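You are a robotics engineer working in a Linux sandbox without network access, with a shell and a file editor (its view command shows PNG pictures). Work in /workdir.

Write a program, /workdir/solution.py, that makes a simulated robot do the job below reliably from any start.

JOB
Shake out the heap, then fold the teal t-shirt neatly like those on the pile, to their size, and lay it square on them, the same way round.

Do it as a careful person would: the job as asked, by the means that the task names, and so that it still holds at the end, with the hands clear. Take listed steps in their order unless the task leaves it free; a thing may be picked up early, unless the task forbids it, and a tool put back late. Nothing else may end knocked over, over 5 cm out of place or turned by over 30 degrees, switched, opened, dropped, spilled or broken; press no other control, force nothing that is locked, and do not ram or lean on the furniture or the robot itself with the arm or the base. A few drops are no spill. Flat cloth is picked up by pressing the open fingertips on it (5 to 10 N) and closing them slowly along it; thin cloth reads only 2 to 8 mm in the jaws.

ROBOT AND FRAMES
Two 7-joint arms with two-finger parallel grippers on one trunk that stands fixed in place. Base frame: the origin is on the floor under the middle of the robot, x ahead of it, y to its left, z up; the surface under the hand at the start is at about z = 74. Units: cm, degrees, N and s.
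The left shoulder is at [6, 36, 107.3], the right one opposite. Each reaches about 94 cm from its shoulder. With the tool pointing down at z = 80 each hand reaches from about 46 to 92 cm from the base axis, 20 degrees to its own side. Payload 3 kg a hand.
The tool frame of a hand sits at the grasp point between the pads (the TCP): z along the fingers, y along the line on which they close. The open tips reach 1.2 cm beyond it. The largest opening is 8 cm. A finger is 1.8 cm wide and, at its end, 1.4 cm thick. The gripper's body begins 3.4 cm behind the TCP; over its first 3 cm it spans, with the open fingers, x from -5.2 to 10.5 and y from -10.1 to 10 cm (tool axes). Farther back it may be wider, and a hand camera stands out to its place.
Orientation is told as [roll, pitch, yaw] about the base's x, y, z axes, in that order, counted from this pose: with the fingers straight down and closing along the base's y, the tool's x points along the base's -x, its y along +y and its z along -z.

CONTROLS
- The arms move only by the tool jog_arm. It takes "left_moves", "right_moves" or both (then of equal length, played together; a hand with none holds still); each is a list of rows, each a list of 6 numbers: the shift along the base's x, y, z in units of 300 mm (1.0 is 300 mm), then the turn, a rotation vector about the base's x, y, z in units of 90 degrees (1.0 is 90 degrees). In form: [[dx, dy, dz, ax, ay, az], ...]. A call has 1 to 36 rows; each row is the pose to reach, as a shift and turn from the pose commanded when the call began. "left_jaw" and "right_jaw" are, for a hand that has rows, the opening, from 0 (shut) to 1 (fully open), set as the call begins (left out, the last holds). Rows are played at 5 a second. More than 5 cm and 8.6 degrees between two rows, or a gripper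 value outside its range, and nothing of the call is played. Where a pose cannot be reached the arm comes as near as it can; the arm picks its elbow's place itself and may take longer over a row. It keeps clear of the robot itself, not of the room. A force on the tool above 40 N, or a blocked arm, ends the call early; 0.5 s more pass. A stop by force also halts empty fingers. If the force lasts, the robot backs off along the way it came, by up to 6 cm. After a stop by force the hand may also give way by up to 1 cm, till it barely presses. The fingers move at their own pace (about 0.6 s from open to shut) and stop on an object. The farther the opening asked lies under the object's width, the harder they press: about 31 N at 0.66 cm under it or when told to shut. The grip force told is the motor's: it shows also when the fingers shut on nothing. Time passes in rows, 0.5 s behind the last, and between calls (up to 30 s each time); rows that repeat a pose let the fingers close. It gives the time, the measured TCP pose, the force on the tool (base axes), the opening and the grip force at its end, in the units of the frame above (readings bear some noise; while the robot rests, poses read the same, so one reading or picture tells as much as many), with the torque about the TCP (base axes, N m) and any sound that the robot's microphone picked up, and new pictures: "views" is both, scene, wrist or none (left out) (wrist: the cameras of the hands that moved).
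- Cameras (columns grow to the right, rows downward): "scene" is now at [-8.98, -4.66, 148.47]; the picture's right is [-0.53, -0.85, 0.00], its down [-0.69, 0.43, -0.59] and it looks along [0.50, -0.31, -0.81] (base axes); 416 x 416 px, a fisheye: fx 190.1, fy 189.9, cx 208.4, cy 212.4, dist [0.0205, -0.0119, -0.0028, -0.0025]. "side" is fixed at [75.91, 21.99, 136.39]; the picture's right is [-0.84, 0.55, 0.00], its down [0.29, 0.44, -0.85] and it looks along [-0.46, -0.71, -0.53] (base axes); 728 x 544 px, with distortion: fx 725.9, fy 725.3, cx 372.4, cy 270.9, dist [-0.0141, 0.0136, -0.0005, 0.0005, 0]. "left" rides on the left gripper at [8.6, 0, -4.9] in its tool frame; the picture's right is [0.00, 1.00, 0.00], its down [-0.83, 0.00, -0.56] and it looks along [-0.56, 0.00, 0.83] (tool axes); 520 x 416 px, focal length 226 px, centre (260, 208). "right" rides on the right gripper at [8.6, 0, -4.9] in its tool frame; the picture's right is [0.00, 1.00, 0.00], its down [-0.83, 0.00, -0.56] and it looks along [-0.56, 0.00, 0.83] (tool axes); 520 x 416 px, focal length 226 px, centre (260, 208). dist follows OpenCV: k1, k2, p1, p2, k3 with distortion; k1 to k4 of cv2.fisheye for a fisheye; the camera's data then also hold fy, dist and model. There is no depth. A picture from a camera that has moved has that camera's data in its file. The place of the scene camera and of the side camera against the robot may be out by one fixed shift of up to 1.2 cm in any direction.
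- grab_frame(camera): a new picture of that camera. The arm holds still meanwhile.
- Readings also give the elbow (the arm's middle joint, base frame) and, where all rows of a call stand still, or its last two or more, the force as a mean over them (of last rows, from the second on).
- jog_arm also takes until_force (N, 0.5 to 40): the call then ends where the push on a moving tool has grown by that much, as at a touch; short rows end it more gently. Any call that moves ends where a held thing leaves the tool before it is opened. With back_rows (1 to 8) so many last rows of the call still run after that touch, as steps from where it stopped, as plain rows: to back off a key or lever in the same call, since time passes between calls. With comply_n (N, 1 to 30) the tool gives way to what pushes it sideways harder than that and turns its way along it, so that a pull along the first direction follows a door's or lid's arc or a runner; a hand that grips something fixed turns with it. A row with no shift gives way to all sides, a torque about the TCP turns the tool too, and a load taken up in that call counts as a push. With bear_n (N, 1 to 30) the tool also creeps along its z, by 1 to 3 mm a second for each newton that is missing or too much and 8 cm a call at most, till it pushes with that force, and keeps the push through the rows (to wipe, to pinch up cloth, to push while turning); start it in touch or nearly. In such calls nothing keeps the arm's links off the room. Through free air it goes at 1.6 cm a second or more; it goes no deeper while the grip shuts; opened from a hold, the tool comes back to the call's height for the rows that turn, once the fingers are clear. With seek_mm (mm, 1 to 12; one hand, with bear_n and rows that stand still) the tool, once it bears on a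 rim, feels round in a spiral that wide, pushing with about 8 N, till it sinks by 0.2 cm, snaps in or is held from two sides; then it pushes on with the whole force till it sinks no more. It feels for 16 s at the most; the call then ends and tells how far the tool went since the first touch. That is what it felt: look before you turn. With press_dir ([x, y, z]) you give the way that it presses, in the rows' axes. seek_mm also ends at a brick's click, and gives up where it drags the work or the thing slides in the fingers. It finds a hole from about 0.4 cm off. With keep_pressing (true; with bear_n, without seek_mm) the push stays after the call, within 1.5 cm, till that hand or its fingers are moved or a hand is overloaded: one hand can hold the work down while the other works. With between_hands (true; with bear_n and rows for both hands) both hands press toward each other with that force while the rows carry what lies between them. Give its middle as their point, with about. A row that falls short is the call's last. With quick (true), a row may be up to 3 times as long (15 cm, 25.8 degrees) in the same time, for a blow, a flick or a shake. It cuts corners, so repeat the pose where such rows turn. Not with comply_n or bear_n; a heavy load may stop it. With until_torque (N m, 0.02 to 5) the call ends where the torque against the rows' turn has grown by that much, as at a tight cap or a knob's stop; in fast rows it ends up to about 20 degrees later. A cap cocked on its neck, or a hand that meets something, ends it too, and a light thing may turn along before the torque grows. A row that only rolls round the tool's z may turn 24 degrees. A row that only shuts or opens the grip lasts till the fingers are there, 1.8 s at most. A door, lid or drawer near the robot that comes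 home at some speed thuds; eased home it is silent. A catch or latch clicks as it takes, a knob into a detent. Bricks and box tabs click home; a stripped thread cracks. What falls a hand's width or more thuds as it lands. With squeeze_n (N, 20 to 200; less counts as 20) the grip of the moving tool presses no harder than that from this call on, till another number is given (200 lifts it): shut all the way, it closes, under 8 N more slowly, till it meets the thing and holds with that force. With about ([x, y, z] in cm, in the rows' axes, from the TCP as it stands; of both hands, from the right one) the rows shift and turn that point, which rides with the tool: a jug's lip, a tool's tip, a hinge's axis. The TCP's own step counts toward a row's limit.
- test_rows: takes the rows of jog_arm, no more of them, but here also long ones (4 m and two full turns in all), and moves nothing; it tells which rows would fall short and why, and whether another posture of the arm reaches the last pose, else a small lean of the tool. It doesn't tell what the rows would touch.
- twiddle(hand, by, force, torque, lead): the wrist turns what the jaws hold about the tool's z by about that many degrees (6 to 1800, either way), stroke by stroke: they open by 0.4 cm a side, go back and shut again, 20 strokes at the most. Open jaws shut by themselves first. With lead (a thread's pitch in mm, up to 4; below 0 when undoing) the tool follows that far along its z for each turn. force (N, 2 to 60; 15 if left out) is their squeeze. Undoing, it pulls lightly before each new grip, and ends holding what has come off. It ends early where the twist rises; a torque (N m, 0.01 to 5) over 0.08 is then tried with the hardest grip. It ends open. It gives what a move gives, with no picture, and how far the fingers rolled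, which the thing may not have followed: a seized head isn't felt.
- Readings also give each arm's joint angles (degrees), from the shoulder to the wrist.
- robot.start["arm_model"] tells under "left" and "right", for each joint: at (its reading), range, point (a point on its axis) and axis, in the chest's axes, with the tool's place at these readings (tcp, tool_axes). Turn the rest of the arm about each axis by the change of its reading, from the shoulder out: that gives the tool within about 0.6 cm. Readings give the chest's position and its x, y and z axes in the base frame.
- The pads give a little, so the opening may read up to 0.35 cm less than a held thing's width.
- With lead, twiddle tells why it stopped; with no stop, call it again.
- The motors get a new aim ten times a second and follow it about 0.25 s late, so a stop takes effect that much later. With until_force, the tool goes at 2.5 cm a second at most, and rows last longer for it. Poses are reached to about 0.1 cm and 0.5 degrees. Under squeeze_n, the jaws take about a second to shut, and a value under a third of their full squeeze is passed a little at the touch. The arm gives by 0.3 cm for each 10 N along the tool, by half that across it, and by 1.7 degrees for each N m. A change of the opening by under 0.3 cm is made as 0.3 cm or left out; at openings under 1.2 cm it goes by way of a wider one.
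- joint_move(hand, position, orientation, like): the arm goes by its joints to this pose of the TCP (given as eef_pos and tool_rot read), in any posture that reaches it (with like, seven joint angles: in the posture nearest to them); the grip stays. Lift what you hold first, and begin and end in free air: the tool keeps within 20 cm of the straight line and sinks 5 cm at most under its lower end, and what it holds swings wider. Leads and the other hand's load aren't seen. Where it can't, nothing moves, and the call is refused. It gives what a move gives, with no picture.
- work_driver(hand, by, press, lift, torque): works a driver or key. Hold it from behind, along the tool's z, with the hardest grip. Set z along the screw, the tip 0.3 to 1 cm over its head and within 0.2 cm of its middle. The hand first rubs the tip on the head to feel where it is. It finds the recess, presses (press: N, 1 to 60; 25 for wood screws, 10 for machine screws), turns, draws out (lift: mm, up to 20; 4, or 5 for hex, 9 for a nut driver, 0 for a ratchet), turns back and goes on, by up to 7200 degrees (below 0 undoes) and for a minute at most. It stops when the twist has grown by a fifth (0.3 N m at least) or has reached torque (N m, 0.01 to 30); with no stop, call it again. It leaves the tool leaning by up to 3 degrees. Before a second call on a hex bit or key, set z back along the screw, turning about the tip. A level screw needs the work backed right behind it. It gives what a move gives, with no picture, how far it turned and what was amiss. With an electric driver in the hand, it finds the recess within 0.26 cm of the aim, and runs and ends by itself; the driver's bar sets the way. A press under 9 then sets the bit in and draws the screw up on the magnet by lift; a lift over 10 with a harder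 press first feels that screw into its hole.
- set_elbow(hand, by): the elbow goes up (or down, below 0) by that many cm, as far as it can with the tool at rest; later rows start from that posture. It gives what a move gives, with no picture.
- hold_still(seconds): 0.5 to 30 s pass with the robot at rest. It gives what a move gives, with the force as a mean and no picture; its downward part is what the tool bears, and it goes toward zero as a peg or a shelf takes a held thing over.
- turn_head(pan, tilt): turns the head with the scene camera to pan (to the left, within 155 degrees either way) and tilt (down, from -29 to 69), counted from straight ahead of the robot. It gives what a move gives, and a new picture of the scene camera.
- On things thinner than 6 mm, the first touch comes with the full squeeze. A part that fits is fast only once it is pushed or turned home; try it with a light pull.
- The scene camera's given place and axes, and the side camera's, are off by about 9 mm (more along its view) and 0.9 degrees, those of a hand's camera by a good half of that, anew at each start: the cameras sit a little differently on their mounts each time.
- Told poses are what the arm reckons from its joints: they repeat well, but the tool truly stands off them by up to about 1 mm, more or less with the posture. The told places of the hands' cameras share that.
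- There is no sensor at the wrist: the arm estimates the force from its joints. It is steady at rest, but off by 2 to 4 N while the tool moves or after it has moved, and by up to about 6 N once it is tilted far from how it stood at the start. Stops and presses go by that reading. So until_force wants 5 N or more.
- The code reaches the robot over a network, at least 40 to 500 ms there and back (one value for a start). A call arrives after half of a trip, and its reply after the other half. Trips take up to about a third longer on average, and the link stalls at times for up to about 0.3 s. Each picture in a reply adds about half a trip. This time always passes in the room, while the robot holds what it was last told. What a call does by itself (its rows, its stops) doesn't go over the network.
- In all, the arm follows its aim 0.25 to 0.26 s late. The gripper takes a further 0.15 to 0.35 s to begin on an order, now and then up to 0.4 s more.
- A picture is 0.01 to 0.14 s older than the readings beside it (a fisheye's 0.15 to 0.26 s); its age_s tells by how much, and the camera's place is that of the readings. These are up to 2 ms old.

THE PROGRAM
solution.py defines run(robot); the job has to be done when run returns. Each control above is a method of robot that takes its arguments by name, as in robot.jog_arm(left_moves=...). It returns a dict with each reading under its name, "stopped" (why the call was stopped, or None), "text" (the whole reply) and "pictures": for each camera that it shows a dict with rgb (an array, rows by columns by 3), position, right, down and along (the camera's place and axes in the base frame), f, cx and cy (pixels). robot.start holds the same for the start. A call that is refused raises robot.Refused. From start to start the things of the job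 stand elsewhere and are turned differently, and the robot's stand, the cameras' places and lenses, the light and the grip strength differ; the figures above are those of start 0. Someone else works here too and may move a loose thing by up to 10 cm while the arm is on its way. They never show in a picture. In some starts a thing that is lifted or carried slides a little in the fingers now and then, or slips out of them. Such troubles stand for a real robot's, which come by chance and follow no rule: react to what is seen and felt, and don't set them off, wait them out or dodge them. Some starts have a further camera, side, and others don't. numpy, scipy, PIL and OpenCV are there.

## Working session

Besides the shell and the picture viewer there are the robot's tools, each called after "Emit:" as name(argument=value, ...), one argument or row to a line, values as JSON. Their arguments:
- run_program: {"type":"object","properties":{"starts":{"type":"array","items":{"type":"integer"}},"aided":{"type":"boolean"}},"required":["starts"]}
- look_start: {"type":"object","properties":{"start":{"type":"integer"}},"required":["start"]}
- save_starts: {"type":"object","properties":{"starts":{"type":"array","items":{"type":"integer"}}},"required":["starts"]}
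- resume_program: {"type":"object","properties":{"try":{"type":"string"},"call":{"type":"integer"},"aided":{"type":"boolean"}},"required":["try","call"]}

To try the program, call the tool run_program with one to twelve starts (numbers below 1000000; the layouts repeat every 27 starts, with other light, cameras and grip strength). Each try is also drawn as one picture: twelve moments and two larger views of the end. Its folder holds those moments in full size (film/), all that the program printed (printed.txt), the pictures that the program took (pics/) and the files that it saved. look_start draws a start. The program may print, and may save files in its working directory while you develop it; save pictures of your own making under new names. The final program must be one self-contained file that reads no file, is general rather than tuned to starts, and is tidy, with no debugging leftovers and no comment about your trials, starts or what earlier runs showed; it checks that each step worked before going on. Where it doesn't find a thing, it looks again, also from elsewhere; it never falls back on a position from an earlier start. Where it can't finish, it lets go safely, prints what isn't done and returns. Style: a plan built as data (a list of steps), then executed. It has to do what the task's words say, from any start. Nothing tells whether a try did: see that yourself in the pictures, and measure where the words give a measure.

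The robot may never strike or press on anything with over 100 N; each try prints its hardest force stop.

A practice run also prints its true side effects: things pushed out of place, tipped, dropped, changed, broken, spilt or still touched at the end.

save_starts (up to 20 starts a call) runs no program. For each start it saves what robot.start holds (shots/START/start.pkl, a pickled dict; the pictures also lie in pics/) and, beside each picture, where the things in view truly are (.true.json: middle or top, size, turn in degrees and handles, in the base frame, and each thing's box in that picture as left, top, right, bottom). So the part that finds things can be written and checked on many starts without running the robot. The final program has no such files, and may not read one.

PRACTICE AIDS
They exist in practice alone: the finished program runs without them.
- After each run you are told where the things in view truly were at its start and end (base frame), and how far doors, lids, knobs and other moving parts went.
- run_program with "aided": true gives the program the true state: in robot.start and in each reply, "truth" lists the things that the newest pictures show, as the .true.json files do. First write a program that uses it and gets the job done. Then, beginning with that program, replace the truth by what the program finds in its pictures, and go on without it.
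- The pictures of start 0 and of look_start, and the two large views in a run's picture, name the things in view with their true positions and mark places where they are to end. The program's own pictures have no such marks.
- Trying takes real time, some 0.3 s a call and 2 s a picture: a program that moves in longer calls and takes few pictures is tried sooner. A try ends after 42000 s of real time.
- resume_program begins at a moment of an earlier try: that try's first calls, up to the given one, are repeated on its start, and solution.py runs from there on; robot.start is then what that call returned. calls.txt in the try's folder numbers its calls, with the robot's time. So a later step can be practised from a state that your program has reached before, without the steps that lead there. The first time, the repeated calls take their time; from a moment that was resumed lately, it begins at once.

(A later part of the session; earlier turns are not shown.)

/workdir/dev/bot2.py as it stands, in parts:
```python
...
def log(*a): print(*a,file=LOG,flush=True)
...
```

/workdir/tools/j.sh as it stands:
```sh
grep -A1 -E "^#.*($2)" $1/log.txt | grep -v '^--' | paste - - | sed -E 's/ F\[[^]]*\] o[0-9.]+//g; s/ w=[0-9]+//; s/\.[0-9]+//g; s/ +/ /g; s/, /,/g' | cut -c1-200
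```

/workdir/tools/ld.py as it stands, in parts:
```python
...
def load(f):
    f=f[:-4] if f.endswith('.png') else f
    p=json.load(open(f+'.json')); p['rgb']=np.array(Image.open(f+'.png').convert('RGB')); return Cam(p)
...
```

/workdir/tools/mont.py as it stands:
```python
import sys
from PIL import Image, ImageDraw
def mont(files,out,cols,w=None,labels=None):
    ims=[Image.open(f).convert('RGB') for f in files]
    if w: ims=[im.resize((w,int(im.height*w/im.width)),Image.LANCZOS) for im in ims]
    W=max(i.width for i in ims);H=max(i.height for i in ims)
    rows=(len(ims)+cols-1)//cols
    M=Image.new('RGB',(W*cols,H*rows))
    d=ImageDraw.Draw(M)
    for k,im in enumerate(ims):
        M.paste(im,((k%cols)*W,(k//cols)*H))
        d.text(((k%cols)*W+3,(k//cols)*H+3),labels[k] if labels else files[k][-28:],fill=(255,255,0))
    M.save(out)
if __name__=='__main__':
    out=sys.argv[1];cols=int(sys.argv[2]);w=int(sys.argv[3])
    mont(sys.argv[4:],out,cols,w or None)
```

View /tmp/m28.png

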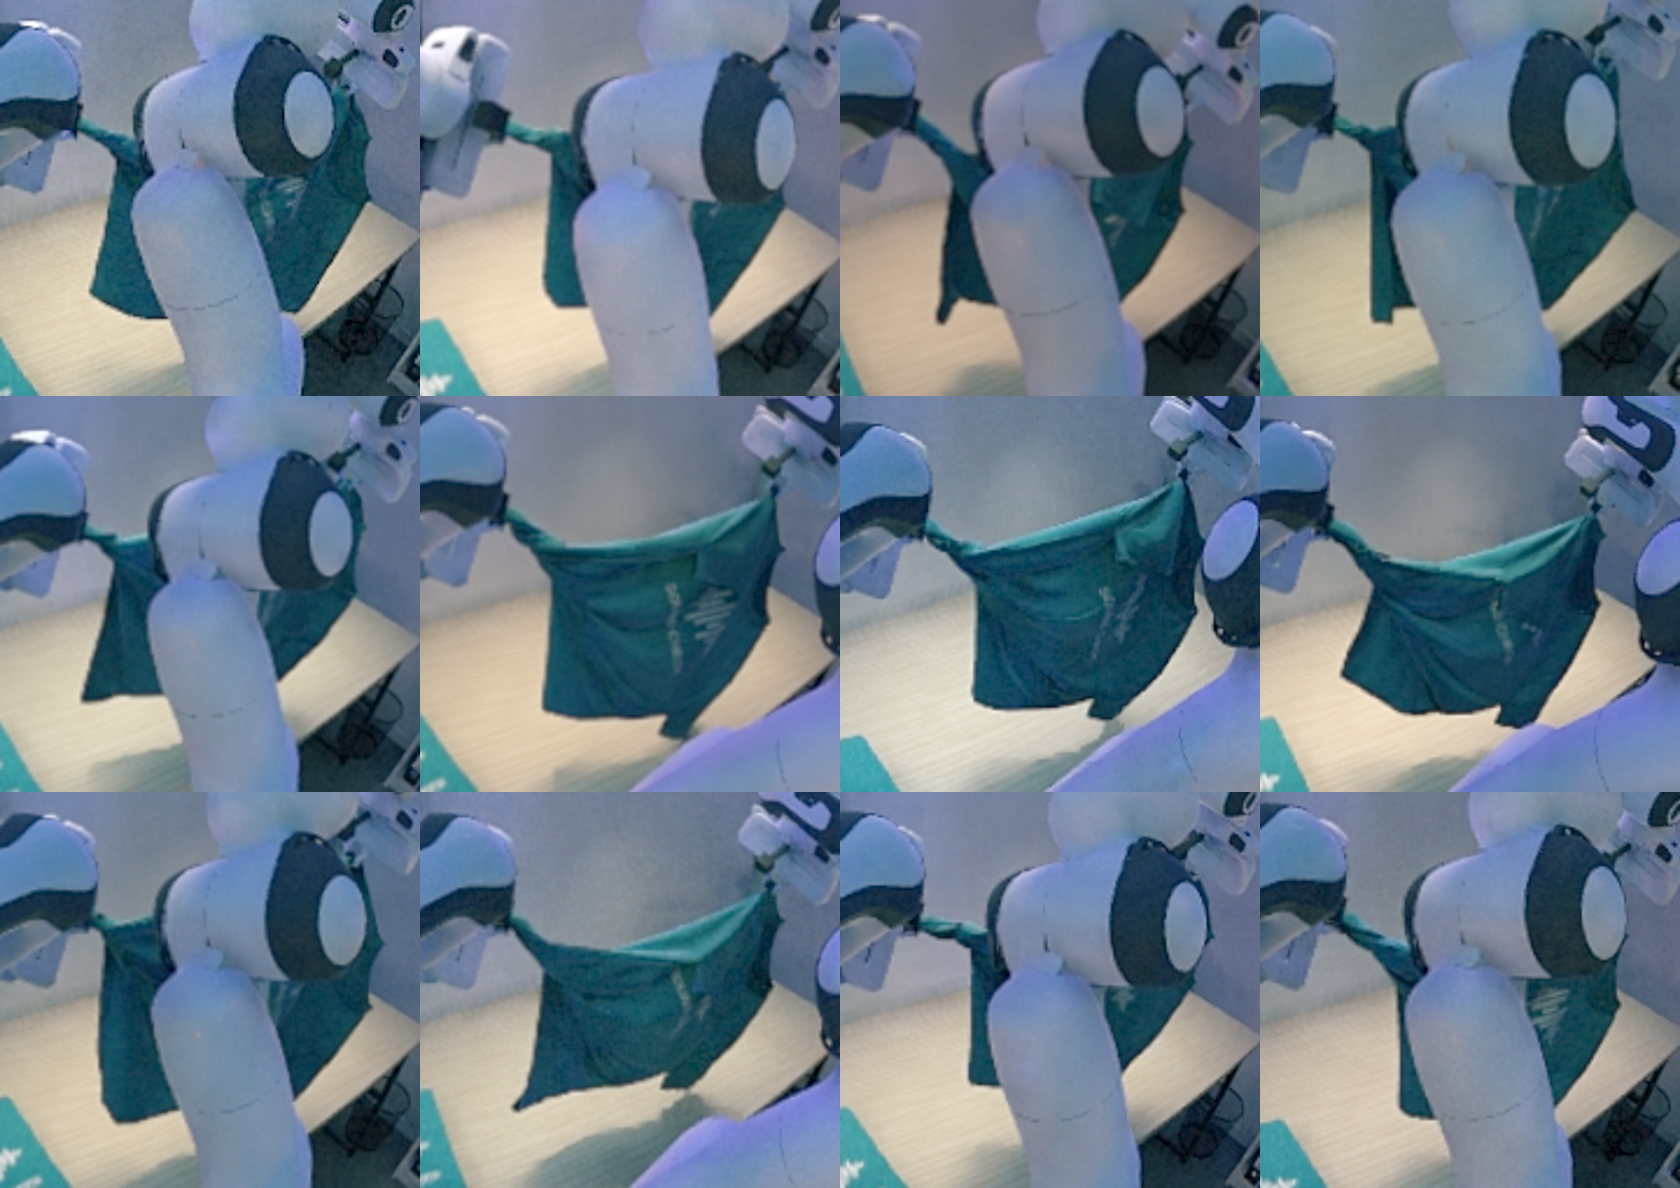

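```bash
cd /workdir; cat > tools/dur.py <<'E'
import sys,re
for k in sys.argv[2:]:
    t0=0; s=''
    for m in re.finditer(r'^#(\d+) (.*?) t=([\d.]+) w=(\d+)(.*)$',open(f'/workdir/runs/{sys.argv[1]}_start{k}/log.txt').read(),re.M):
        t=float(m.group(3)); o=re.findall(r' o([\d.]+)',m.group(5))
        s+=f"{m.group(2)}:{t-t0:.1f}"+(f"({o[0]},{o[1]})" if 'shut' in m.group(2) else '')+' '; t0=t
    print(k,s)
E
python tools/dur.py 020 0 2 8 12 17; sh tools/j.sh runs/020_start12 "reach|stretch|lay|side hang|flap|length hang|near"
```

```text
0 turn_head:1.3 jog_arm:3.3 tip near:2.2 tip press:1.7 tip shut:4.1(7.99,0.48) hang:4.6 look:2.0 reach:2.4 shut:6.8(0.37,0.44) stretch:4.8 lay:3.1 release+look:3.5 shoulder near:3.1 shoulder press:1.8 shoulder shut:4.0(0.37,0.41) side hang:4.4 set_elbow:2.0 lay:4.8 release+look:4.0 
2 turn_head:1.2 jog_arm:3.0 tip near:2.1 tip press:1.7 tip shut:2.7(8.0,0.48) hang:4.5 look:1.9 reach:2.3 shut:2.7(0.39,0.45) stretch:4.7 lay:3.3 release+look:3.8 shoulder near:2.9 shoulder press:1.6 shoulder shut:2.5(0.39,0.0) reopen:1.3 press again:2.1 shut again:3.3(0.39,0.38) side hang:4.3 set_elbow:1.2 lay:4.9 release+look:3.7 set_elbow:1.2 
8 turn_head:1.3 jog_arm:3.0 tip near:1.9 tip press:1.6 tip shut:2.9(8.01,0.49) hang:4.4 look:1.8 reach:2.3 shut:2.4(0.39,0.47) stretch:4.6 lay:2.8 release+look:3.7 shoulder near:2.9 shoulder press:1.6 shoulder shut:2.8(0.39,0.18) side hang:4.6 lay:4.6 release+look:3.7 
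12 turn_head:1.3 jog_arm:3.0 tip near:2.0 tip press:1.6 tip shut:3.0(8.0,0.42) hang:4.5 look:1.8 reach:2.1 shut:2.7(0.26,0.38) stretch:4.6 lay:3.1 release+look:3.8 shoulder near:2.9 shoulder press:1.5 shoulder shut:2.7(0.26,0.32) side hang:4.5 set_elbow:1.5 lay:5.0 release+look:3.7 AC near:3.0 AC press:1.6 AC shut:5.7(0.64,0.51) flap hang:4.4 grab_frame:0.0 side lay:5.9 grab_frame:0.0 release+look:4.5 length near:3.7 length press:1.6 length shut:3.9(0.45,0.0) reopen:1.3 press again:2.0 shut again:1.4(0.45,0.0) length hang:4.1 grab_frame:0.0 length lay:4.7 grab_frame:0.0 release+look:5.0 grab_frame:0.0 jog_arm:2.5 
17 turn_head:1.3 jog_arm:3.2 tip near:2.3 tip press:1.7 tip shut:2.4(7.99,0.43) hang:4.7 look:2.1 reach:2.4 shut:1.9(0.29,0.43) stretch:4.8 lay:4.0 release+look:3.7 shoulder near:3.2 shoulder press:1.7 shoulder shut:3.1(0.29,0.22) side hang:5.4 lay:4.8 release+look:3.9 AC near:3.4 AC press:1.7 AC shut:3.6(0.0,0.47) reopen:1.5 press again:2.2 shut again:2.0(0.0,0.47) flap hang:4.3 grab_frame:0.0 side lay:6.4 grab_frame:0.0 release+look:5.6 length near:4.9 length press:1.8 length shut:1.9(0.0,0.0) reopen:1.6 press again:2.2 shut again:1.9(0.0,0.0) length hang:4.2 grab_frame:0.0 length lay:5.5 grab_frame:0.0 release+look:6.0 grab_frame:0.0 jog_arm:3.3 
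#3 tip near t=6 | l [62,-9,100] | r [50,-51,76]	 J [10,56,27,58,33,90,-113] e[ 35. 27. 119.] [-10,25,-6,140,10,14,-116] e[ 26. -41. 132.]
#8 reach t=19 | l [45,-25,93] | r [41,-27,165]	 J [13,48,40,99,92,47,-146] e[ 32. 24. 124.] [24,-24,-27,81,67,93,-60] e[ 2. -42. 139.]
#10 stretch t=26 | l [31,-21,126] | r [30,-92,127]	 J [-15,-31,67,111,50,47,-35] e[ -5. 25. 136.] [-12,10,-71,91,50,82,-88] e[ 12. -45. 138.]
#11 lay t=29 | l [61,-20,91] | r [62,-92,91]	 J [-101,-55,133,84,91,40,-80] e[ 18. 8. 120.] [-19,55,-43,79,86,55,-95] e[ 32. -51. 120.]
#13 shoulder near t=36 | l [61,-20,90] | r [36,-53,76]	 J [-101,-55,133,84,91,40,-80] e[ 18. 8. 120.] [53,48,-64,153,89,42,-24] e[ 27. -19. 125.]
#16 side hang t=45 | l [40,-30,130] | r [30,-79,138]	 J [-63,-21,114,90,56,34,-126] e[ 6. 19. 135.] [38,25,-128,88,40,101,4] e[ 17. -35. 138.]
#18 lay t=51 | l [56,-34,94] | r [73,-81,81]	 J [-100,-63,138,66,105,33,-164] e[ 17. 7. 116.] [123,-63,-152,78,-13,12,47] e[ 27. -60. 115.]
#20 AC near t=58 | l [48,-35,76] | r [42,-88,76]	 J [-104,-87,127,37,70,62,-56] e[ 20. 7. 104.] [92,-50,-145,102,-41,41,65] e[ 12. -64. 122.]
#23 flap hang t=70 | l [36,2,133] | r [56,-46,132]	 J [-37,-38,53,93,31,109,-48] e[ -2. 21. 135.] [81,17,-108,85,17,100,43] e[ 15. -30. 138.]
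#25 side lay t=75 | l [36,2,81] | r [56,-47,80]	 J [-45,-53,117,145,56,20,-41] e[ -8. 11. 123.] [33,31,-43,134,106,33,-31] e[ 27. -29. 131.]
#28 length near t=84 | l [66,-9,80] | r [45,-17,80]	 J [17,62,29,65,-22,61,-113] e[ 35. 23. 115.] [39,14,-10,152,15,7,-8] e[ 19. -27. 136.]
#34 length hang t=98 | l [69,0,118] | r [71,-21,118]	 J [10,18,23,87,-18,52,-48] e[ 22. 30. 135.] [45,6,-34,103,9,46,-88] e[ 16. -32. 138.]
#36 length lay t=103 | l [36,-1,81] | r [37,-23,81]	 J [34,18,11,140,-86,14,40] e[ 20. 25. 135.] [28,4,-10,170,-17,-3,-58] e[ 16. -32. 138.]
```

```bash
cd /workdir; cat tools/fake.py; python - <<'E'
import pickle
s=pickle.load(open('/workdir/shots/0/start.pkl','rb')); print(s['arm_model']['left']['range'])
E
python tools/mont.py /tmp/m29.png 4 420 runs/020_start12/p006_left.png runs/020_start12/p007_left.png runs/020_start12/p008_left.png runs/020_start12/p009_left.png runs/020_start0/p006_left.png runs/020_start0/p007_left.png runs/020_start0/p008_left.png runs/020_start0/p009_left.png runs/020_start8/p010_scene.png runs/020_start1/p010_scene.png runs/020_start3/p010_scene.png runs/020_start17/p010_scene.png
```

```text
# dry run: kinematics only
import sys,os; os.makedirs('/tmp/dry',exist_ok=True); os.chdir('/tmp/dry')
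exec(open('/workdir/solution.py').read())
class Fake:
    def __init__(s,k):
        s.start=pickle.load(open(f'/workdir/shots/{k}/start.pkl','rb')); s.st=dict(s.start); import json; s.start['truth']=json.load(open(f'/workdir/shots/{k}/pics/000_scene.true.json'))['things']; s.k=0
        s.A={h:Arm(s.start['arm_model'][h]) for h in OTHER}; s.q={h:s.A[h].q0.copy() for h in OTHER}
    def rep(s,views=None):
        r=dict(s.st); r['pictures']={c:p for c,p in s.start['pictures'].items()} if views else {}
        t=s.st['t']; C,N=([[36,3,92],[42,0,120],[42,0,130],[51,3,98]],[42,0,150]) if t<25 else ([[31,-34,74],[29,-81,74],[0,0,0],[0,0,0]],[0,0,0]) if t<50 else ([[23,-1,74],[28,-47.5,74],[0,0,0],[0,0,0]],[86,-17.6,74])
        r['truth']=[dict(name='teal t-shirt',centre=[0,0,0],own_corners=C,neck=N,lies_open=0,top_z=0)]; return r
    def turn_head(s,**k): return s.rep(1)
    def joint_move(s,hand,position,orientation,like):
        s.q[hand]=np.radians(like); s.st[hand+'_eef_pos']=position; s.st[hand+'_tool_rot']=orientation; log('like',np.round(like)); return s.rep()
    def set_elbow(s,**k): return s.rep()
    def grab_frame(s,**k): return s.rep(1)
    def jog_arm(s,views=None,quick=False,**k):
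        for h in OTHER:
            if h+'_moves' in k:
                p0=np.array(s.st[h+'_eef_pos']); Rs=rpy(*s.st[h+'_tool_rot']); pp,RR=p0,Rs; w=0
                for m in k[h+'_moves']:
                    p=p0+30*np.array(m[:3]); R=Rot.from_rotvec(np.array(m[3:])*np.pi/2).as_matrix()@Rs
                    assert np.linalg.norm(p-pp)<=(15 if quick else 5) and np.degrees(Rot.from_matrix(R@RR.T).magnitude())<(25.8 if quick else 8.6)
                    s.q[h],e,r=s.A[h].ik(p,R,s.q[h]); pp,RR=p,R
                    if e>.5 or r>3: log('   SHORT',h,p.round(),round(e,1),round(r),np.degrees(s.q[h]).round())
                s.st[h+'_eef_pos']=p.round(2).tolist(); s.st[h+'_tool_rot']=to_rpy(R).tolist(); n=len(k[h+'_moves'])
        s.st['t']=round(s.st['t']+.2*n+.8,1); return s.rep(views)
cv2.imwrite=lambda *a:0
for k in sys.argv[1:]: run(Fake(int(k)))
[[-164.0, 164.0], [-99.0, 99.0], [-164.0, 164.0], [6.0, 174.0], [-164.0, 164.0], [-33.0, 179.0], [-209.0, 119.0]]
```

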